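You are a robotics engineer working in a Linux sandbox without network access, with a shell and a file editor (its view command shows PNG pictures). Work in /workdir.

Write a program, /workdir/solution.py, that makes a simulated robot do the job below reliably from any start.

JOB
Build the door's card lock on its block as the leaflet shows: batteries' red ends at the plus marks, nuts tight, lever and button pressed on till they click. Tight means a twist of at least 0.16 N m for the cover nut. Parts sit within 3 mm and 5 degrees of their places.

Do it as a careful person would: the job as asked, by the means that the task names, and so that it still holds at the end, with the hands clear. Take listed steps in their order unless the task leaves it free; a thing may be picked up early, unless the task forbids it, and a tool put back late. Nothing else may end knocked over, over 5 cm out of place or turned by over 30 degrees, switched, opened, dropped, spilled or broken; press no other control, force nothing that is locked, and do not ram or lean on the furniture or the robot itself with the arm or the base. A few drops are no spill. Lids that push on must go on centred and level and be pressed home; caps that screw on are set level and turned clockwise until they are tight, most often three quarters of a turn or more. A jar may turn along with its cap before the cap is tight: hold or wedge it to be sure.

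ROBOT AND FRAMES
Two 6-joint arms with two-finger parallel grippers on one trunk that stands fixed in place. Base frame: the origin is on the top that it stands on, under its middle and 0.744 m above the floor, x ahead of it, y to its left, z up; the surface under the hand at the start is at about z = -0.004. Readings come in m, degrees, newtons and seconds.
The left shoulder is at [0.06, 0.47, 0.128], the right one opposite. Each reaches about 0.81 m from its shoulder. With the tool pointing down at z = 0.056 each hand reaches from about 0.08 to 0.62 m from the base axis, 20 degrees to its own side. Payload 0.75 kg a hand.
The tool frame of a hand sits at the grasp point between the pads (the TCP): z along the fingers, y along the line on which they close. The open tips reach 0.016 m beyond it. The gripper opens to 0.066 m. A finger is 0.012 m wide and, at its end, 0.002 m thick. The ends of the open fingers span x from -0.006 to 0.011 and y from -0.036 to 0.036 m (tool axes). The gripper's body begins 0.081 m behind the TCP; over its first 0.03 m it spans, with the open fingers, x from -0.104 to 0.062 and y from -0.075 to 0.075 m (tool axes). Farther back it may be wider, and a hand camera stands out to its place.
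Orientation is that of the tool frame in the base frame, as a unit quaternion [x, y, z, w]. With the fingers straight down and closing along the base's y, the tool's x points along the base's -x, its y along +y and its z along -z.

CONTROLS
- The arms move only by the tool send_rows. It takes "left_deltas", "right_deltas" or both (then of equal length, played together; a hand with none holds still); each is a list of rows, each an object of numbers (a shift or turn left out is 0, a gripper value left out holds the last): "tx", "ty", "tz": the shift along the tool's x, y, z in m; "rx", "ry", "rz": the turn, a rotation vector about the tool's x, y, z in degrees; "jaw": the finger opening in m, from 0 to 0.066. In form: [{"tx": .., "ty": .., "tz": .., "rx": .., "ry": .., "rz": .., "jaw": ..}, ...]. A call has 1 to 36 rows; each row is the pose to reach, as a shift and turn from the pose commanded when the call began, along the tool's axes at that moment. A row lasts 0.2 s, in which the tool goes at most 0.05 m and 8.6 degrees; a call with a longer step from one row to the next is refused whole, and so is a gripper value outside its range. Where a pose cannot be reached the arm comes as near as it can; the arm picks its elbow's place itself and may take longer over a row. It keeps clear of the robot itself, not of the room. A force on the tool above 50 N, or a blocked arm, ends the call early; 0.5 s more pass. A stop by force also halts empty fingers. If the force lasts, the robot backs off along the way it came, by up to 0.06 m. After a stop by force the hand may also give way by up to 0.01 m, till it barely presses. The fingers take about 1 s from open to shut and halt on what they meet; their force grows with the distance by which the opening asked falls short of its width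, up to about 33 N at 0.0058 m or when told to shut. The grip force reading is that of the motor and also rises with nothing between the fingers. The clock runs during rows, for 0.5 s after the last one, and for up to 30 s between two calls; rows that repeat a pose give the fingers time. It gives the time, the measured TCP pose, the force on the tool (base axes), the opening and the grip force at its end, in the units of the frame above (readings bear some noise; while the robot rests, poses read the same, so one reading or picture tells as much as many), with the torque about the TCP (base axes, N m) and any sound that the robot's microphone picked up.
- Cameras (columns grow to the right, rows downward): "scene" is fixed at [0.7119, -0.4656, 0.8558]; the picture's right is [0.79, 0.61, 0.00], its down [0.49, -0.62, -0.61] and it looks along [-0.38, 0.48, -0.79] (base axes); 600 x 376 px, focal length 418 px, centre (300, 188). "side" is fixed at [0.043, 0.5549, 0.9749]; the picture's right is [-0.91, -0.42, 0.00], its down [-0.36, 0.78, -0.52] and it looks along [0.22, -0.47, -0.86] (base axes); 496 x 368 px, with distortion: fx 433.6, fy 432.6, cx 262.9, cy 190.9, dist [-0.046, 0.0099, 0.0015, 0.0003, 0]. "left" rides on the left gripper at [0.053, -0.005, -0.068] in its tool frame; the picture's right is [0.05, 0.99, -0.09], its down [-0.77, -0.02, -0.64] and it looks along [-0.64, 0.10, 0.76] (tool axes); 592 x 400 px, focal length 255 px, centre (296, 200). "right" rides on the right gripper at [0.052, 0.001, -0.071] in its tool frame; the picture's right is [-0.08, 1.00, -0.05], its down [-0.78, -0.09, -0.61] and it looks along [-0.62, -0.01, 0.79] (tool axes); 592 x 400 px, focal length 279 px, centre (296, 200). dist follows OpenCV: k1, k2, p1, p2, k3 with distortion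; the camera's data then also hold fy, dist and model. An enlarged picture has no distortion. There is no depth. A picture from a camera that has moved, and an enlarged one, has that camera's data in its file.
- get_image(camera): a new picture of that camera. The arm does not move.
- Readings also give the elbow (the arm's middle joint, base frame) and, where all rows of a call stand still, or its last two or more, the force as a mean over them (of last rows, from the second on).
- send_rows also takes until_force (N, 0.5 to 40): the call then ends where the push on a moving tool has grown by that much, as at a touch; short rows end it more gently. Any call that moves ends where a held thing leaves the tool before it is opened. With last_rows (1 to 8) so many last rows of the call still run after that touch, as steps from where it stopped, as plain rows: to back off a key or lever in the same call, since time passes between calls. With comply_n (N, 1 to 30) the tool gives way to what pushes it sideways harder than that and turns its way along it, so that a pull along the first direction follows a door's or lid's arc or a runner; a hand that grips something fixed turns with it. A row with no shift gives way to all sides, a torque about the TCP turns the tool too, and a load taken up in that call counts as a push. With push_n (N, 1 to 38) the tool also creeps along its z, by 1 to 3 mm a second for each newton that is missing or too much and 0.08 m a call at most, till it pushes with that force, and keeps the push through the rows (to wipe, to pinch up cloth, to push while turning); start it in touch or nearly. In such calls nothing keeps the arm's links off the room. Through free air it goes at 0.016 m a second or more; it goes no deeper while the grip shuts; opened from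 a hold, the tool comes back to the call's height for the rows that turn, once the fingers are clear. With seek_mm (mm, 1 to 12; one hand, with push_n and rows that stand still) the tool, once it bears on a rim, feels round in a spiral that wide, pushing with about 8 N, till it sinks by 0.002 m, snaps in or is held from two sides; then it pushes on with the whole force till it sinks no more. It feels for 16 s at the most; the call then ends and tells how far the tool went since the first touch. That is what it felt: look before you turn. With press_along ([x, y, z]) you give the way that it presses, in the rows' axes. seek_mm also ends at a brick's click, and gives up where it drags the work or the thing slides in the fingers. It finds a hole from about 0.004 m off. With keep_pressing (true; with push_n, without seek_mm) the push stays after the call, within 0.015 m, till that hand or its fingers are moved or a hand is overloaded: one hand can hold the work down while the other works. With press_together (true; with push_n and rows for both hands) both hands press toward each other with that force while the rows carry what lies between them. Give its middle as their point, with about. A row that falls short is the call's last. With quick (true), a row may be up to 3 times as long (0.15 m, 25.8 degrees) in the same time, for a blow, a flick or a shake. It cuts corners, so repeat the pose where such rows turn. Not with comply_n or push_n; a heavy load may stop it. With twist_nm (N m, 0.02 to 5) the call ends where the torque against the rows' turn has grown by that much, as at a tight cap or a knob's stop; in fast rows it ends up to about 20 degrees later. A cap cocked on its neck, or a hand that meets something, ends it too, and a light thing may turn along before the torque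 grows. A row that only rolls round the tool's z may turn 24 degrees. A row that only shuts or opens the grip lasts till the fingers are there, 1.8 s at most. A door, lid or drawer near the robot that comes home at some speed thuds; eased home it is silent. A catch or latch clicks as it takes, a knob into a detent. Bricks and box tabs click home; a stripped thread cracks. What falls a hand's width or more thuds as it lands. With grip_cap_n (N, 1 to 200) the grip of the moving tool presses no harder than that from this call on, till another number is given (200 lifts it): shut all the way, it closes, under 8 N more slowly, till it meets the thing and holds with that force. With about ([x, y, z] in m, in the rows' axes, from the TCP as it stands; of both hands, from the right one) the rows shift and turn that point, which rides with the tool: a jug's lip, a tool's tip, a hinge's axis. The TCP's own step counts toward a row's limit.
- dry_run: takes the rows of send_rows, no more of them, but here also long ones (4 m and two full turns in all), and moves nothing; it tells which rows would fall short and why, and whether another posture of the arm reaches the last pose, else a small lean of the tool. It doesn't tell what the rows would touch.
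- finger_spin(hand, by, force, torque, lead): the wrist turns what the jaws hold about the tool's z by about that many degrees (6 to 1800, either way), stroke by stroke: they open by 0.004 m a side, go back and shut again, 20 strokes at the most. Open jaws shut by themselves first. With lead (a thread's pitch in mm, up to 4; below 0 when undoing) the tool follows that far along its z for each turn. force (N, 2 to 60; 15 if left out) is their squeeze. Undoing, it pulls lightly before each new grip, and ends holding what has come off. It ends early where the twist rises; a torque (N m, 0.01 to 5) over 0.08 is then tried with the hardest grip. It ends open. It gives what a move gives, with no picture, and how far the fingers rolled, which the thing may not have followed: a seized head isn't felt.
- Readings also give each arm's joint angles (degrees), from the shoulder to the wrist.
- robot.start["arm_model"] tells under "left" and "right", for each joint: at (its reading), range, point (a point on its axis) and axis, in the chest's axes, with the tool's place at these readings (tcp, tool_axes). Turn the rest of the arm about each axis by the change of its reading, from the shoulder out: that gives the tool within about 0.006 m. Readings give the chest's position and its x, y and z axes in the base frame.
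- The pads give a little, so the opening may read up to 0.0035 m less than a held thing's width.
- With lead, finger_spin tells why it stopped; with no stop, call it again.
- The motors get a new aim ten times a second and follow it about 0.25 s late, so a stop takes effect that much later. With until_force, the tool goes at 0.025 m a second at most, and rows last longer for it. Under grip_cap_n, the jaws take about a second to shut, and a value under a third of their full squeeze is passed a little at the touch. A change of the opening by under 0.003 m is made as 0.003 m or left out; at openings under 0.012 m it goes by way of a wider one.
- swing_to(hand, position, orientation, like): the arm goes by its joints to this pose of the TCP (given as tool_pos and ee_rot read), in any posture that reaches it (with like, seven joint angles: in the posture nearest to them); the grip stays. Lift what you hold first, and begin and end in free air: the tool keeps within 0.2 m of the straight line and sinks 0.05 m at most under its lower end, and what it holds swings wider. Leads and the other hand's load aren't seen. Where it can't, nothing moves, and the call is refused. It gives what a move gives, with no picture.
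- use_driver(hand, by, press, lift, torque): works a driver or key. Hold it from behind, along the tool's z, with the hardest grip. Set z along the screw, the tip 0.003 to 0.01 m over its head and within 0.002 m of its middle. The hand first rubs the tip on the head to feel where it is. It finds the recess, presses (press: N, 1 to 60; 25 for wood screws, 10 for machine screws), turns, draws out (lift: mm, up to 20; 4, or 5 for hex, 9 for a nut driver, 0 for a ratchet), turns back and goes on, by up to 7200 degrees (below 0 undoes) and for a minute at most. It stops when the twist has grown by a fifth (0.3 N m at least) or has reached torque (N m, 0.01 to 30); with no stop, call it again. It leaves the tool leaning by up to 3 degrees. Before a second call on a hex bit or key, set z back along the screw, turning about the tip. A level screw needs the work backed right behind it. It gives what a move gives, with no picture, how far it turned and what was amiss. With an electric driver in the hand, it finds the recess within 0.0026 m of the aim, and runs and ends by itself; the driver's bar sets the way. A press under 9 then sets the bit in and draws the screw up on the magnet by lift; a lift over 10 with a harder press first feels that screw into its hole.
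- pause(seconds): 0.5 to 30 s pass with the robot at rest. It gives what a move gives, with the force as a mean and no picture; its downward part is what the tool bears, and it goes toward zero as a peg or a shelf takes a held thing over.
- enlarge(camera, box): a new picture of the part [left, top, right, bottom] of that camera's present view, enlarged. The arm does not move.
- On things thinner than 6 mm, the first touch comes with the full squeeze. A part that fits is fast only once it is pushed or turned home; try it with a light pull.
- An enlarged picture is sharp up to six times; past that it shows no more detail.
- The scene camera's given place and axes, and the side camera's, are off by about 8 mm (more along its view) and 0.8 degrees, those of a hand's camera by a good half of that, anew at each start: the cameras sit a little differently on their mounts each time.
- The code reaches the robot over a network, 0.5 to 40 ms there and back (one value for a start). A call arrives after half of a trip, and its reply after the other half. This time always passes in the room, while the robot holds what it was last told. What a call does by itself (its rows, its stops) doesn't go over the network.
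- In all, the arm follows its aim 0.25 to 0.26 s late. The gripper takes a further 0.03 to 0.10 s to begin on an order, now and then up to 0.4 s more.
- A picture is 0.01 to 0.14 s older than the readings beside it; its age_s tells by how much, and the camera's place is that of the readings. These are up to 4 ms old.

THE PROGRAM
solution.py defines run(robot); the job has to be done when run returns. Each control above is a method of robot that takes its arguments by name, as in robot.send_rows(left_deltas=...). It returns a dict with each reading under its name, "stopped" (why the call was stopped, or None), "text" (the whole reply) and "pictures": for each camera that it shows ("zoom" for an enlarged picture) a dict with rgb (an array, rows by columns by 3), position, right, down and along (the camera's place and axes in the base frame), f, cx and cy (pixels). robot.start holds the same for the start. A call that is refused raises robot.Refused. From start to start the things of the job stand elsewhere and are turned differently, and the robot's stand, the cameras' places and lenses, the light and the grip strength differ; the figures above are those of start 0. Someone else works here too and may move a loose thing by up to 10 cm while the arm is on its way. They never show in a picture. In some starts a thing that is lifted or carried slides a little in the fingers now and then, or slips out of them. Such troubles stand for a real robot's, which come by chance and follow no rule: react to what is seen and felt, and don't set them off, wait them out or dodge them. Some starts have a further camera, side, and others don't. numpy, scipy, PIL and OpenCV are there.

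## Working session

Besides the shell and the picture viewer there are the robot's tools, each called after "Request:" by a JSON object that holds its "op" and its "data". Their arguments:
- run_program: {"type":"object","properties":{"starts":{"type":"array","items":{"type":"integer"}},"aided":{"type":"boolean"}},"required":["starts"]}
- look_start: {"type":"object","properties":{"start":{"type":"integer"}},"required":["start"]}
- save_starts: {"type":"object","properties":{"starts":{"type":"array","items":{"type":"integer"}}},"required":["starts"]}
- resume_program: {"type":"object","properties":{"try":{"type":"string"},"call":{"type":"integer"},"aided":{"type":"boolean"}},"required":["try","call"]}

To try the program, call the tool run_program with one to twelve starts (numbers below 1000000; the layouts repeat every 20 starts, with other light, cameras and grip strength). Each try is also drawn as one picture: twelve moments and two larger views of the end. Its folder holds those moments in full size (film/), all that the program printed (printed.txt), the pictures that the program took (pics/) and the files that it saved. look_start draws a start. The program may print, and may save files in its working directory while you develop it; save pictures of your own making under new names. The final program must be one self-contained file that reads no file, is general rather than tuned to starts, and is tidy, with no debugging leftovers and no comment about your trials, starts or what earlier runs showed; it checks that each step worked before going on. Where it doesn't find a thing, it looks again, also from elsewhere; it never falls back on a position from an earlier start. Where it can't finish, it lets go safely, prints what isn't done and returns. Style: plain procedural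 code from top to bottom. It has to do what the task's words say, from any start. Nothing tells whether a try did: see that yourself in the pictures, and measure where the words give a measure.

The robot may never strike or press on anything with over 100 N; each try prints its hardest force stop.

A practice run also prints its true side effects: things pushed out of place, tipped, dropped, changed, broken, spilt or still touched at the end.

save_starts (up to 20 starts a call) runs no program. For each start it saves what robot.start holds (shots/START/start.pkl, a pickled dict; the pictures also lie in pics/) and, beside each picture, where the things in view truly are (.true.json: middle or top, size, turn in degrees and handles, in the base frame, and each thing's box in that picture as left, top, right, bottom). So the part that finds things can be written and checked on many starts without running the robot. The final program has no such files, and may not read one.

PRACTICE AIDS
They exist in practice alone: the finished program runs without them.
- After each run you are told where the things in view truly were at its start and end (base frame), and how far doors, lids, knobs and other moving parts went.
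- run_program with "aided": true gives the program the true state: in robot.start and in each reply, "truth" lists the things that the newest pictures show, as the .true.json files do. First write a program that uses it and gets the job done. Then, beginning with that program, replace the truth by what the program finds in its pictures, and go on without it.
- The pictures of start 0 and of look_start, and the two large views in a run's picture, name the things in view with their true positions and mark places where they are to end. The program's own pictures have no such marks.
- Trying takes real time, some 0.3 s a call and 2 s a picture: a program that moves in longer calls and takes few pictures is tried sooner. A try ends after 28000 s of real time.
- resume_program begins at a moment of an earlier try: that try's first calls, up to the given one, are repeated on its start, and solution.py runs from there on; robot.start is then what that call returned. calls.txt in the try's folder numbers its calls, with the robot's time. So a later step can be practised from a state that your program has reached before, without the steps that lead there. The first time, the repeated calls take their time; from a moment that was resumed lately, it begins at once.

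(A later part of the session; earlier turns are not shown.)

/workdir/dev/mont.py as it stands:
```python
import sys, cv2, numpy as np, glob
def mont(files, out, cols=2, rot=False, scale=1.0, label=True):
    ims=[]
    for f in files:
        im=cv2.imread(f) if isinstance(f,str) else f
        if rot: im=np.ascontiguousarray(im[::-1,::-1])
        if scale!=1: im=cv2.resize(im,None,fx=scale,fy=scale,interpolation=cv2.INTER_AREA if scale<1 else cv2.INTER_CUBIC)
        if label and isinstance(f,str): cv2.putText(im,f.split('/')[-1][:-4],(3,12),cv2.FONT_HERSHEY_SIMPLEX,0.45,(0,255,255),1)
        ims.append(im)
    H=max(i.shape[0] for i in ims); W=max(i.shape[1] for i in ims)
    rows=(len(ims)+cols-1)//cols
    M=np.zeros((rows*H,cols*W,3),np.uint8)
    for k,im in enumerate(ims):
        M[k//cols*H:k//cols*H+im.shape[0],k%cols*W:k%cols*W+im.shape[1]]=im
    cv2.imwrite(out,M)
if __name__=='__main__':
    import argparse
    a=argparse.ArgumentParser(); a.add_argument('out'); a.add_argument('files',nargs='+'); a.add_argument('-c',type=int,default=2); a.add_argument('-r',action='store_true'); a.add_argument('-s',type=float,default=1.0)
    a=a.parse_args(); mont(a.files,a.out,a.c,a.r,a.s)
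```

Request:
{"op": "resume_program", "data": {"try": "022_start2", "call": 365, "aided": true}}

```text
start 2: the program ran to its end; ended at 1200 s after 296 calls; force stops 1, the hardest at 50 N; side effects: none; picture: runs/027_start2/film.png
truly, at the start (base frame, m): square spindle middle [0.431, 0.189, 0.038], turned -87.0 degrees; spring cassette middle [0.281, 0.296, 0.01], turned -85.0 degrees; clutch wheel middle [0.314, 0.163, 0.01], turned 20.0 degrees; bolt bush middle [0.364, 0.32, 0.01], turned -162.0 degrees; lock motor middle [0.291, 0.226, 0.014], turned -49.0 degrees; reader circuit middle [0.475, 0.291, 0.012], turned -127.0 degrees; battery holder middle [0.458, -0.395, 0.011], turned -132.0 degrees; lock battery middle [0.224, -0.371, 0.011], turned -169.0 degrees; lock battery middle [0.37, -0.332, 0.011], turned 3.0 degrees; lock battery middle [0.259, -0.241, 0.011], turned 20.0 degrees; lock cover middle [0.255, -0.065, 0.025], turned 94.0 degrees; cover nut middle [0.288, -0.302, 0.012], turned 133.0 degrees; cover nut middle [0.342, -0.408, 0.012], turned -128.0 degrees; bolt button middle [0.373, -0.39, 0.015], turned 91.0 degrees; lock lever middle [0.19, 0.175, 0.016], turned 31.0 degrees; lock block middle [0.4, -0.054, 0.046], turned -86.0 degrees
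truly, at the end (base frame, m): square spindle middle [0.395, 0.002, 0.064], turned -86.0 degrees; bolt bush middle [0.393, 0.048, 0.056], turned -168.0 degrees; lock cover middle [0.401, -0.053, 0.069], turned -86.0 degrees; cover nut middle [0.411, -0.189, 0.087], turned 18.0 degrees; cover nut middle [0.39, 0.082, 0.087], turned 7.0 degrees; bolt button middle [0.373, -0.39, 0.015], turned 91.0 degrees; lock lever middle [0.353, 0.001, 0.095], turned -85.0 degrees; lock block middle [0.401, -0.053, 0.046], turned -86.0 degrees; door lock work board middle [0.341, -0.058, 0.009], turned -86.0 degrees; card lock leaflet middle [0.614, -0.037, 0.125], turned -86.0 degrees
```

```bash
cd /workdir && cat $(ls -d runs/*_start2 | tail -1)/log.txt | cut -c1-250 | grep -v "glide\|held share\|relax" | head -150
```

```text
[366 0s] STEP 11 nut
[366 0s] plan nut right w 20.0 tilt 0 direct q [ 37.   1. 132.   2.  45. -92.] cpu 0.1
[368 660s]   travel right err [ 1.29  0.35  2.76 -0.11 -0.05  0.25] q [ 37.  -6. 128.   1.  56. -92.] took 660
[369 660s]  measure nut True share 0.45 moved [-2.81 -3.61  0.31 -0.4  -0.41 -0.  ] tilt 0.6 rest 0.2
[371 662s]  measure nut True share 0.67 moved [-0.53 -0.04  0.21 -0.17  0.14 -0.  ] tilt 0.6 rest 0.4
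[374 667s]   feel  err [-0.64 -0.44 -2.05 -0.38  0.21  0.2 ] F [ 0.  -0.4 -6.2] z 30.6
[377 675s]   travel right err [-0.4  -0.23  1.21 -0.16 -0.11  0.55] q [38. 19. 83.  2. 76. 10.] took 6
[378 675s]  lock share 0.64 trim [-0.55  0.04  0.1  -0.23 -0.19 -0.11]
[380 677s]  lock share 0.65 trim [ 0.03  0.19  0.04 -0.   -0.01 -0.01]
[383 682s]   feel  err [-0.42 -0.4   0.85 -0.01  0.35 -0.09] F [-0.6 -0.2  5. ] z 100.1
[385 688s]   stroke end q6 158 nut in tool [ 2.98  0.2  18.66] open 18.8 F [8.1 5.3 0.8] []
[390 695s]   nut share 0.71 [135.9   -0.45  33.62]
[393 707s]   stroke end q6 158 nut in tool [ 4.18  0.04 20.65] open 18.8 F [8.4 5.4 0.1] []
[398 714s]   nut share 0.68 [135.8   -0.5   32.84]
[401 729s]   stroke end q6 158 nut in tool [ 3.62 -0.01 19.14] open 17.9 F [9.7 7.3 0.1] []
[409 740s]   nut share 0.66 [135.67  -0.5   32.23]
[412 753s]   stroke end q6 158 nut in tool [ 2.52 -0.16 20.8 ] open 18.3 F [ 7.5  5.1 -0.3] []
[418 761s]   nut share 0.42 [135.7    0.15  32.08]
[421 774s]   stroke end q6 158 nut in tool [ 2.31  0.23 18.37] open 17.8 F [ 8.6  6.5 -1.1] []
[429 785s]   nut share 0.67 [135.71  -0.05  30.78]
[432 800s]   stroke end q6 157 nut in tool [ 1.8   0.03 18.96] open 17.7 F [8.6 6.6 0.2] []
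[437 806s]   nut share 0.63 [135.78  -0.11  30.22]
[448 833s]   stroke end q6 164 nut in tool [ 3.52 -0.02 18.83] open 17.7 F [8.5 6.4 0.4] [ 0.05  0.04  0.01  0.06  0.03  0.02 -0.01  0.02]
[453 840s]   nut share 0.68 [135.7   -0.11  29.27]
[466 855s]   twist 0.093 q6 -69.7 [ 407.09 -188.42   97.18] open 18.6 F [-5.9 -5.3 -0.8]
[470 859s]   twist 0.119 q6 -60.0 [ 407.89 -188.22   97.08] open 18.1 F [-8.1 -6.2 -0.9]
[474 862s]   twist 0.105 q6 -52.2 [ 408.19 -188.12   96.39] open 17.7 F [-6.7 -4.3  0.4]
[478 866s]   twist 0.212 q6 -44.0 [ 408.99 -188.12   96.28] open 17.7 F [-3.6 -2.7  0.3]
[482 870s]   twist 0.282 q6 -41.9 [ 409.17 -188.22   96.26] open 17.7 F [-2.5 -3.1  0.8]
[484 874s]   feel  err [-0.24 -0.29 -1.05 -0.38  0.34 -0.12] F [ 1.5  0.9 -5.4] z 135.2
[485 874s]  lock share 0.51 trim [-0.24  0.09  0.17 -0.07  0.01 -0.03]
[485 874s] SEATED nut share 0.69 moved [ 0.06 -0.05  0.02 -0.12 -0.28  0.23] at [136.06   0.06  29.02   0.01  -0.37 120.23]
[485 874s] STEP 12 nut
[485 874s] plan nut right w 20.0 tilt 0 ('via', array([0.24, 0.  , 0.  ])) q [ 11.   2. 132.   2.  45. 144.] cpu 0.2
[487 884s]   travel right err [ 0.35 -1.    0.22  0.09 -0.16 -0.06] q [ 11.  -5. 128.   2.  56. 144.] took 10
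[488 884s]  measure nut True share 0.54 moved [-3.91 -1.35 -0.07  0.33 -0.45  0.  ] tilt 0.6 rest -0.2
[490 886s]  measure nut True share 0.67 moved [-0.05 -0.24  0.05 -0.07  0.15  0.  ] tilt 0.4 rest -0.1
[493 891s]   feel  err [-0.34  0.24 -1.29  0.17  0.34  0.02] F [ 0.9 -0.3 -6.4] z 31.1
[497 902s]   travel right err [-0.66  0.78  0.33 -0.18 -0.1   0.04] q [69. 34. 74.  1. 71. 57.] took 9
[500 905s]   feel  err [-0.54 -0.2   2.34  0.04  0.2  -0.15] F [-0.8 -1.7  5.5] z 20.9
[503 909s]   feel  err [ 0.32  0.17  0.11 -0.09  0.04  0.  ] F [-0.1  1.3 -4.6] z 35.2
[504 911s] plan nut left w 20.0 tilt 0 direct q [69. 36. 77. -1. 67. 88.] cpu 0.0
[505 917s]   travel right err [-1.75 -0.62 -0.16 -0.06  0.11 -0.12] q [ 12. -24. 117.   2.  86.  -3.] took 6
[507 923s]   travel left err [ 2.31  2.5  -0.94  0.21  0.74  0.42] q [69. 32. 73. -1. 75. 87.] took 6
[508 923s]  measure nut True share 0.79 moved [-3.13 -0.68  0.02  0.05  0.82  0.  ] tilt 0.8 rest -0.1
[510 925s]  measure nut True share 0.80 moved [ 0.37 -0.17  0.01  0.03 -0.09 -0.  ] tilt 0.7 rest -0.1
[514 931s]   feel  err [-0.07  0.25 -1.5   0.18  0.08 -0.03] F [-0.1 -0.3 -5.6] z 30.5
[517 937s]   travel left err [ 1.12  0.06  4.65 -0.26  0.02  0.06] q [50. 32. 61. -1. 86. 68.] took 4
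[518 937s]  lock share 0.50 trim [-1.48 -0.76  0.44  0.31 -0.07 -0.04]
[520 940s]  lock share 0.57 trim [-0.06 -0.32 -0.19 -0.01 -0.01  0.01]
[523 944s]   feel  err [-0.65 -0.48  0.7  -0.07  0.05  0.02] F [ 2.2 -2.1  4.9] z 99.9
[525 954s]   stroke end q6 -157 nut in tool [ 1.    0.14 18.57] open 18.8 F [  9.2 -11.7   0. ] [0.04 0.07 0.05 0.04 0.03 0.03 0.   0.09 0.12 0.15 0.15 0.25]
[530 961s]   nut share 0.73 [-135.44   -0.42   33.3 ]
[533 975s]   stroke end q6 -158 nut in tool [ 3.66  0.28 20.58] open 18.6 F [ 5.8 -8.2 -0.7] []
[538 982s]   nut share 0.71 [-135.16   -0.21   32.73]
[541 998s]   stroke end q6 -158 nut in tool [ 3.3   0.09 20.54] open 18.3 F [ 7.7 -9.4  0.6] []
[546 1005s]   nut share 0.71 [-135.53   -0.39   32.18]
[549 1019s]   stroke end q6 -158 nut in tool [ 2.79  0.02 18.6 ] open 17.7 F [ 10.4 -12.7   0.6] []
[555 1027s]   nut share 0.73 [-135.17   -0.42   31.45]
[558 1043s]   stroke end q6 -158 nut in tool [ 2.76  0.34 19.33] open 18.4 F [  8.4 -11.5   1. ] []
[563 1050s]   nut share 0.72 [-135.29   -0.22   30.36]
[569 1067s]   stroke end q6 -168 nut in tool [ 3.    0.06 19.74] open 18.7 F [ 3.5 -4.4 -0.6] [0.03 0.03 0.01]
[574 1074s]   nut share 0.72 [-135.43   -0.25   29.49]
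[605 1114s]   twist 0.105 q6 -144.9 [384.44  78.96  96.98] open 18.7 F [ 6.9 -9.   0.3]
[609 1118s]   twist 0.148 q6 -153.4 [384.54  79.26  96.99] open 18.7 F [ 8.4 -9.  -0.1]
[613 1121s]   twist 0.242 q6 -158.9 [384.64  79.46  96.97] open 18.7 F [ 4.2 -4.4 -3. ]
[613 1121s]   stroke end q6 -159 nut in tool [ 2.86 -0.08 20.05] open 18.7 F [ 4.2 -4.4 -3. ] [ 0.06  0.06  0.02  0.04  0.07  0.04  0.05  0.09  0.03  0.06  0.05  0.05  0.05  0.03  0.04  0.04  0.02  0.02  0.   -0.03  0.05  0.    0.    0.04  0.06  0.03
[619 1129s]   nut share 0.71 [-135.23   -0.27   28.94]
[624 1134s]   twist 0.249 q6 162.4 [386.35  79.86  97.08] open 18.1 F [ 4.6 -6.8  1.5]
[626 1138s]   feel  err [-0.05  0.91 -2.72  0.27 -0.16 -0.07] F [ 0.2  0.3 -4.6] z 133.1
[627 1138s]  lock share 0.42 trim [ 0.08  1.24 -0.2  -0.04 -0.1  -0.03]
[627 1138s] SEATED nut share 0.71 moved [ 0.08 -0.05 -0.07 -0.16 -0.29  4.01] at [-135.94    0.07   28.93    0.03   -0.38  109.01]
[627 1138s] STEP 13 lever
[627 1138s] plan lever left w 20.0 tilt -16 direct q [ 64.  24. 101.   2.  87.   3.] cpu 0.0
[629 1147s]   travel left err [-0.05 -0.73  0.06  0.18 -0.36  0.12] q [65. 19. 98.  1. 95.  4.] took 9
[630 1147s]  measure lever True share 0.44 moved [-1.26 -2.09 -0.18  1.42 -1.21  1.46] tilt 16.7 rest -1.2
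[632 1149s]  measure lever True share 0.52 moved [ 0.14 -1.01  1.04 -3.28 -1.88 -1.74] tilt 12.9 rest 2.0
[635 1156s]   feel  err [-0.11  0.62 -1.4   0.08  0.07 -0.04] F [-0.8  1.2 -6.4] z 49.3
[638 1164s]   travel left err [ 1.92 -1.42  4.02 -0.44 -0.33 -0.2 ] q [  62.   40.   43.  -16.   89. -114.] took 7
[639 1164s]  lock share 0.40 trim [-1.68  0.1  -0.05  0.08 -0.01 -0.17]
[641 1166s]  lock share 0.43 trim [ 0.09 -0.13 -0.04 -0.   -0.   -0.05]
[644 1171s]   feel  err [ 0.05 -0.39  1.94 -0.17 -0.05  0.09] F [  8.1 -14.5   1.8] z 127.5
[645 1173s]   feel  err [-0.08  0.31  3.05 -0.22  0.03  0.28] F [  6.5 -14.5   1.5] z 116.6
[646 1175s]    reply send_rows {} None heard: snap
[646 1175s]   PRESS 4.5 err [-0.18  0.14  1.34 -0.07 -0.14  0.01] F [ 3.5 -7.4 15.1]
[648 1178s]    reply send_rows {'grip_cap_n': 200} None heard: pop
[649 1180s]   feel  err [-1.77  1.92 -5.57  0.72  0.51  0.03] F [-0.5  0.2 -4.9] z 123.3
[655 1190s]   feel  err [ 1.26 -1.14  4.33 -0.17 -0.23 -0.2 ] F [ 10.2 -18.2   4.1] z 135.0
[656 1192s]   PRESS 10 err [ 9.46  4.   -4.28 -0.08 -0.38  0.91] F [-0.5  5.9  8.6]
[657 1194s]   PRESS 20 err [ 9.86  3.5  -5.19  0.35 -0.42  0.39] F [-1.5  9.3 18.6]
[658 1196s]   PRESS 28 err [10.86  4.42 -6.91  0.55 -0.63  0.54] F [ 3.8 -0.2 31.4]
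[659 1197s]    reply send_rows {} stopped in row 5 (left hand): the force on the tool passed its limit at 50 N (the readings are from after the stop); the commanded pose is now the measured one stopped in row 5 (left hand): the force on the tool pass
[659 1197s]   PRESS 35 err [11.76  4.73 -8.13  0.61 -0.81  0.67] F [0.7 1.1 0.8]
[661 1200s]   feel  err [ 0.99  1.1   1.65 -0.06 -0.15 -0.07] F [ 0.1 -0.4 -4.5] z 142.3
[661 1200s] Traceback (most recent call last):
  File "solution.py", line 1619, in run
    try: do_step(work,step)
         ~~~~~~~^^^^^^^^^^^
  File "solution.py", line 1449, in do_step
    tamp(work, arm, carry(item['pose'], (0, 0, step['top'])), 0.5 * MM if step['kind'] == 'battery' else -np.inf)
    ~~~~^^^^^^^^^^^^^^^^^^^^^^^^^^^^^^^^^^^^^^^^^^^^^^^^^^^^^^^^^^^^^^^^^^^^^^^^^^^^^^^^^^^^^^^^^^^^^^^^^^^^^^^^^
  File "solution.py", line 1357, in tamp
    ~~~~~^^^^^^^^^^^^^^^^^^^^^^^^^^^^^^^^^^
  File "solution.py", line 1522, in <lambda>
    f=globals()[name]; globals()[name]=lambda *a,**k: w(f,*a,**k)
                                                      ~^^^^^^^^^^
  File "solution.py", line 1554, in _
    return follow(arm, straight(arm, goal, pace), free)
                       ~~~~~~~~^^^^^^^^^^^^^^^^^
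  File "solution.py", line 776, in straight
    raise Trouble('a pose is out of reach')
<run_path>.Trouble: a pose is out of reach
```

```bash
cd /workdir && R=runs/027_start2; sed -n '/STEP 13/,/\[656/p' $R/log.txt | cut -c1-200; python3 dev/mont.py v/a.png $R/o0630_m_lever.jpg $R/o0632_m_lever.jpg $R/o0637_h_lever.jpg $R/o0641_h_lever.jpg $R/film/11*.png  -c 2 -s 1.0
```

```text
[627 1138s] STEP 13 lever
[627 1138s] plan lever left w 20.0 tilt -16 direct q [ 64.  24. 101.   2.  87.   3.] cpu 0.0
[629 1147s]   travel left err [-0.05 -0.73  0.06  0.18 -0.36  0.12] q [65. 19. 98.  1. 95.  4.] took 9
[630 1147s]  measure lever True share 0.44 moved [-1.26 -2.09 -0.18  1.42 -1.21  1.46] tilt 16.7 rest -1.2
[631 1149s]   glide err [ 0.19  0.75 -0.02 -0.15  0.14 -0.15] F [ 0.4 -1.9  3.4] z 64.9
[632 1149s]  measure lever True share 0.52 moved [ 0.14 -1.01  1.04 -3.28 -1.88 -1.74] tilt 12.9 rest 2.0
[633 1152s]   glide err [ 0.15  0.39 -1.2   0.19  0.22 -0.32] F [ 1.3 -2.4  2.4] z 39.3
[635 1156s]   feel  err [-0.11  0.62 -1.4   0.08  0.07 -0.04] F [-0.8  1.2 -6.4] z 49.3
[636 1158s]   glide err [-0.4   1.07 -1.71  0.21 -0.19  0.37] F [-0.3  0.3 -5.3] z 83.6
[637 1158s]  held share 0.50 open 21.1 moved [ 0.42 -0.21 -0.04  0.25  0.07  0.62]
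[638 1164s]   travel left err [ 1.92 -1.42  4.02 -0.44 -0.33 -0.2 ] q [  62.   40.   43.  -16.   89. -114.] took 7
[639 1164s]  held share 0.48 open 21.1 moved [ 0.48 -0.08 -0.47  0.38  0.64  0.24]
[639 1164s]  lock share 0.40 trim [-1.68  0.1  -0.05  0.08 -0.01 -0.17]
[640 1166s]   glide err [-1.27  0.19 -1.4  -0.07  0.07  0.14] F [  9.7 -18.2   2.5] z 139.4
[641 1166s]  held share 0.48 open 21.1 moved [ 0.1   0.02 -0.3   0.13  0.06  0.2 ]
[641 1166s]  lock share 0.43 trim [ 0.09 -0.13 -0.04 -0.   -0.   -0.05]
[642 1168s]   glide err [ 0.09  0.    1.34 -0.05 -0.07 -0.03] F [  8.  -17.3   2.8] z 138.7
[643 1169s]   glide err [-0.22  0.14  0.34  0.03 -0.02 -0.08] F [  8.7 -17.    2.5] z 135.3
[644 1171s]   feel  err [ 0.05 -0.39  1.94 -0.17 -0.05  0.09] F [  8.1 -14.5   1.8] z 127.5
[645 1173s]   feel  err [-0.08  0.31  3.05 -0.22  0.03  0.28] F [  6.5 -14.5   1.5] z 116.6
[646 1175s]    reply send_rows {} None heard: snap
[646 1175s]   PRESS 4.5 err [-0.18  0.14  1.34 -0.07 -0.14  0.01] F [ 3.5 -7.4 15.1]
[647 1176s]   relax moved [ 0.1  0.1  0.1 -0.  -0.  -0. ] F [-3.   5.5 -3.3]
[648 1178s]    reply send_rows {'grip_cap_n': 200} None heard: pop
[649 1180s]   feel  err [-1.77  1.92 -5.57  0.72  0.51  0.03] F [-0.5  0.2 -4.9] z 123.3
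[650 1182s]   glide err [-2.13  1.7  -4.76  0.47  0.61  0.15] F [-5.7 13.6 -4. ] z 144.6
[652 1185s]   glide err [-0.08  1.36  1.06  0.25  0.07  0.17] F [-9.5 16.5 -4.8] z 145.7
[653 1186s]   glide err [ 0.7   0.49 -2.34  0.06  0.05 -0.03] F [-6.9 11.  -2.4] z 142.3
[654 1188s]   glide err [ 0.01 -0.12 -1.04  0.22  0.12 -0.38] F [-6.8 13.2 -4. ] z 143.6
[655 1190s]   feel  err [ 1.26 -1.14  4.33 -0.17 -0.23 -0.2 ] F [ 10.2 -18.2   4.1] z 135.0
[656 1192s]   PRESS 10 err [ 9.46  4.   -4.28 -0.08 -0.38  0.91] F [-0.5  5.9  8.6]
```

View /workdir/v/a.png

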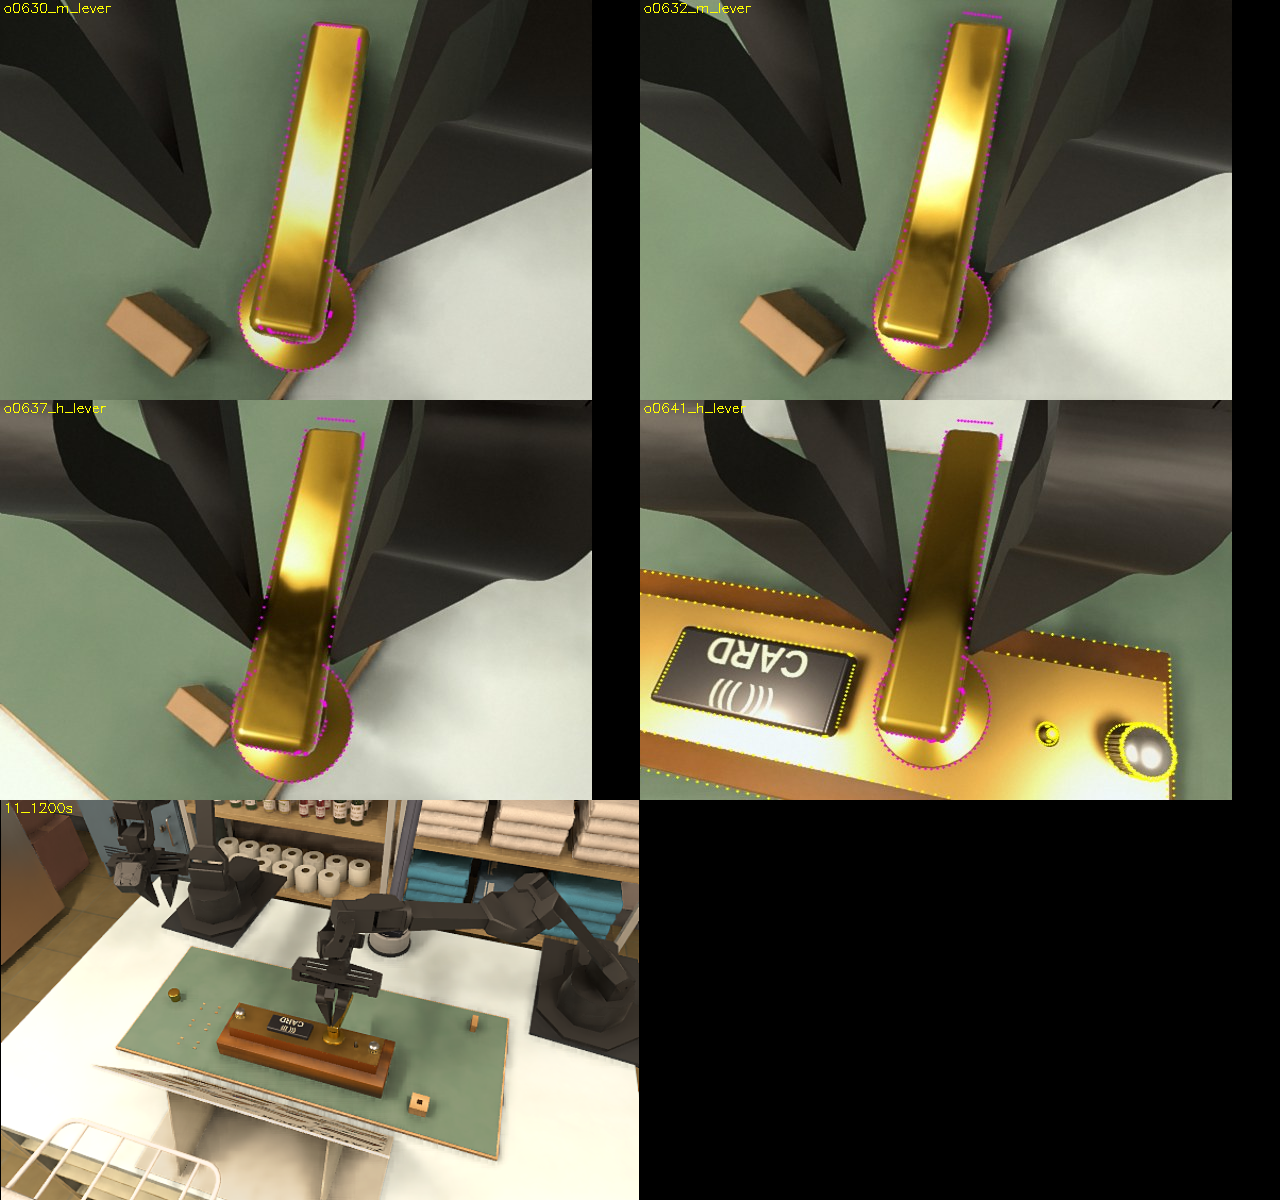

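```bash
cd /workdir && grep -h heard runs/*/log.txt | cut -c1-150; cat > solution.py <<'EOF'
import numpy as np
def run(robot):
    L=open('log.txt','w')
    def go(tag,rows,**k):
        r=robot.send_rows(left_deltas=rows,**k)
        print(tag,r['left_tool_pos'],r['left_force'],r['left_opening'],[l for l in r['text'].splitlines() if not l.startswith(('t:','left','right','chest','stops so'))],file=L,flush=True)
    def truth():
        T=robot.get_image(camera='left')['truth']
        print([(t['name'],t['centre'],t.get('tilt'),t['foot_top_z']) for t in T if t['name'] in('lock lever','square spindle','lock cover')],file=L,flush=True)
    truth()
    go('wait',[{'tz':0}]*10)
    go('push',[{'tz':0.004}]*3); truth()
    go('push',[{'tz':0.004}]*3); truth()
    go('back',[{'tz':-0.008}]*3); truth()
    go('open',[{'jaw':0.03}]*2); truth()
    go('wait',[{'tz':0}]*10)
    go('up',[{'tz':-0.01*k} for k in range(1,7)]); truth()
    robot.enlarge(camera='scene',box=[230,180,380,275])
EOF
```

```text
[646 1175s]    reply send_rows {} None heard: snap
[648 1178s]    reply send_rows {'grip_cap_n': 200} None heard: pop
```

Request:
{"op": "resume_program", "data": {"try": "027_start2", "call": 646, "aided": true}}

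```text
start 2: the program ran to its end; ended at 1187 s after 14 calls; force stops 0; side effects: none; picture: runs/028_start2/film.png
truly, at the start (base frame, m): square spindle middle [0.431, 0.189, 0.038], turned -87.0 degrees; spring cassette middle [0.281, 0.296, 0.01], turned -85.0 degrees; clutch wheel middle [0.314, 0.163, 0.01], turned 20.0 degrees; bolt bush middle [0.364, 0.32, 0.01], turned -162.0 degrees; lock motor middle [0.291, 0.226, 0.014], turned -49.0 degrees; reader circuit middle [0.475, 0.291, 0.012], turned -127.0 degrees; battery holder middle [0.458, -0.395, 0.011], turned -132.0 degrees; lock battery middle [0.224, -0.371, 0.011], turned -169.0 degrees; lock battery middle [0.37, -0.332, 0.011], turned 3.0 degrees; lock battery middle [0.259, -0.241, 0.011], turned 20.0 degrees; lock cover middle [0.255, -0.065, 0.025], turned 94.0 degrees; cover nut middle [0.288, -0.302, 0.012], turned 133.0 degrees; cover nut middle [0.342, -0.408, 0.012], turned -128.0 degrees; bolt button middle [0.373, -0.39, 0.015], turned 91.0 degrees; lock lever middle [0.19, 0.175, 0.016], turned 31.0 degrees; lock block middle [0.4, -0.054, 0.046], turned -86.0 degrees
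truly, at the end (base frame, m): square spindle middle [0.397, 0.001, 0.064], turned -86.0 degrees; bolt bush middle [0.393, 0.048, 0.056], turned -168.0 degrees; lock cover middle [0.402, -0.053, 0.069], turned -86.0 degrees; cover nut middle [0.411, -0.189, 0.087], turned 18.0 degrees; cover nut middle [0.39, 0.082, 0.087], turned 7.0 degrees; bolt button middle [0.374, -0.39, 0.015], turned 91.0 degrees; lock lever middle [0.357, -0.003, 0.097], turned -84.0 degrees; lock block middle [0.401, -0.054, 0.046], turned -86.0 degrees; door lock work board middle [0.341, -0.058, 0.009], turned -86.0 degrees; card lock leaflet middle [0.614, -0.037, 0.125], turned -86.0 degrees
```

```bash
cd /workdir && R=$(ls -d runs/*_start2 | tail -1); cat $R/log.txt | cut -c1-250; ls $R/pics
```

```text
[('square spindle', [0.397, 0.001, 0.064], 0, [0.03, 0.098]), ('lock cover', [0.402, -0.053, 0.069], 0, [0.048, 0.09]), ('lock lever', [0.357, -0.003, 0.096], 2, [0.075, 0.117])]
wait [0.3692, -0.0031, 0.1179] [-1.0, -1.0, 11.1] 0.0211 []
push [0.3693, -0.0031, 0.1178] [-2.0, 3.4, 12.9] 0.0211 []
[('square spindle', [0.397, 0.001, 0.064], 0, [0.03, 0.098]), ('lock cover', [0.402, -0.053, 0.069], 0, [0.048, 0.09]), ('lock lever', [0.357, -0.003, 0.096], 2, [0.077, 0.116])]
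push [0.3697, -0.003, 0.118] [-0.9, -1.9, 19.3] 0.0211 []
[('square spindle', [0.397, 0.001, 0.064], 0, [0.03, 0.098]), ('lock cover', [0.402, -0.053, 0.069], 0, [0.048, 0.09]), ('lock lever', [0.357, -0.003, 0.097], 0, [0.078, 0.115])]
back [0.3698, -0.003, 0.118] [-2.5, 4.5, 9.4] 0.0211 []
[('square spindle', [0.397, 0.001, 0.064], 0, [0.03, 0.098]), ('lock cover', [0.402, -0.053, 0.069], 0, [0.048, 0.09]), ('lock lever', [0.357, -0.003, 0.097], 0, [0.079, 0.115])]
open [0.3696, -0.0031, 0.118] [1.5, -2.4, 0.6] 0.0301 []
[('square spindle', [0.397, 0.001, 0.064], 0, [0.03, 0.098]), ('lock cover', [0.402, -0.053, 0.069], 0, [0.048, 0.09]), ('lock lever', [0.357, -0.003, 0.097], 0, [0.079, 0.115])]
wait [0.3696, -0.0031, 0.118] [1.5, -2.6, 1.7] 0.0301 []
up [0.352, -0.0017, 0.1515] [-3.1, 5.2, -4.8] 0.0301 []
[('square spindle', [0.397, 0.001, 0.064], 0, [0.03, 0.098]), ('lock cover', [0.402, -0.053, 0.069], 0, [0.048, 0.09]), ('lock lever', [0.357, -0.003, 0.097], 0, [0.079, 0.115])]
707_left.json
707_left.png
710_left.json
710_left.png
712_left.json
712_left.png
714_left.json
714_left.png
716_left.json
716_left.png
719_left.json
719_left.png
720_zoom.json
720_zoom.png
```

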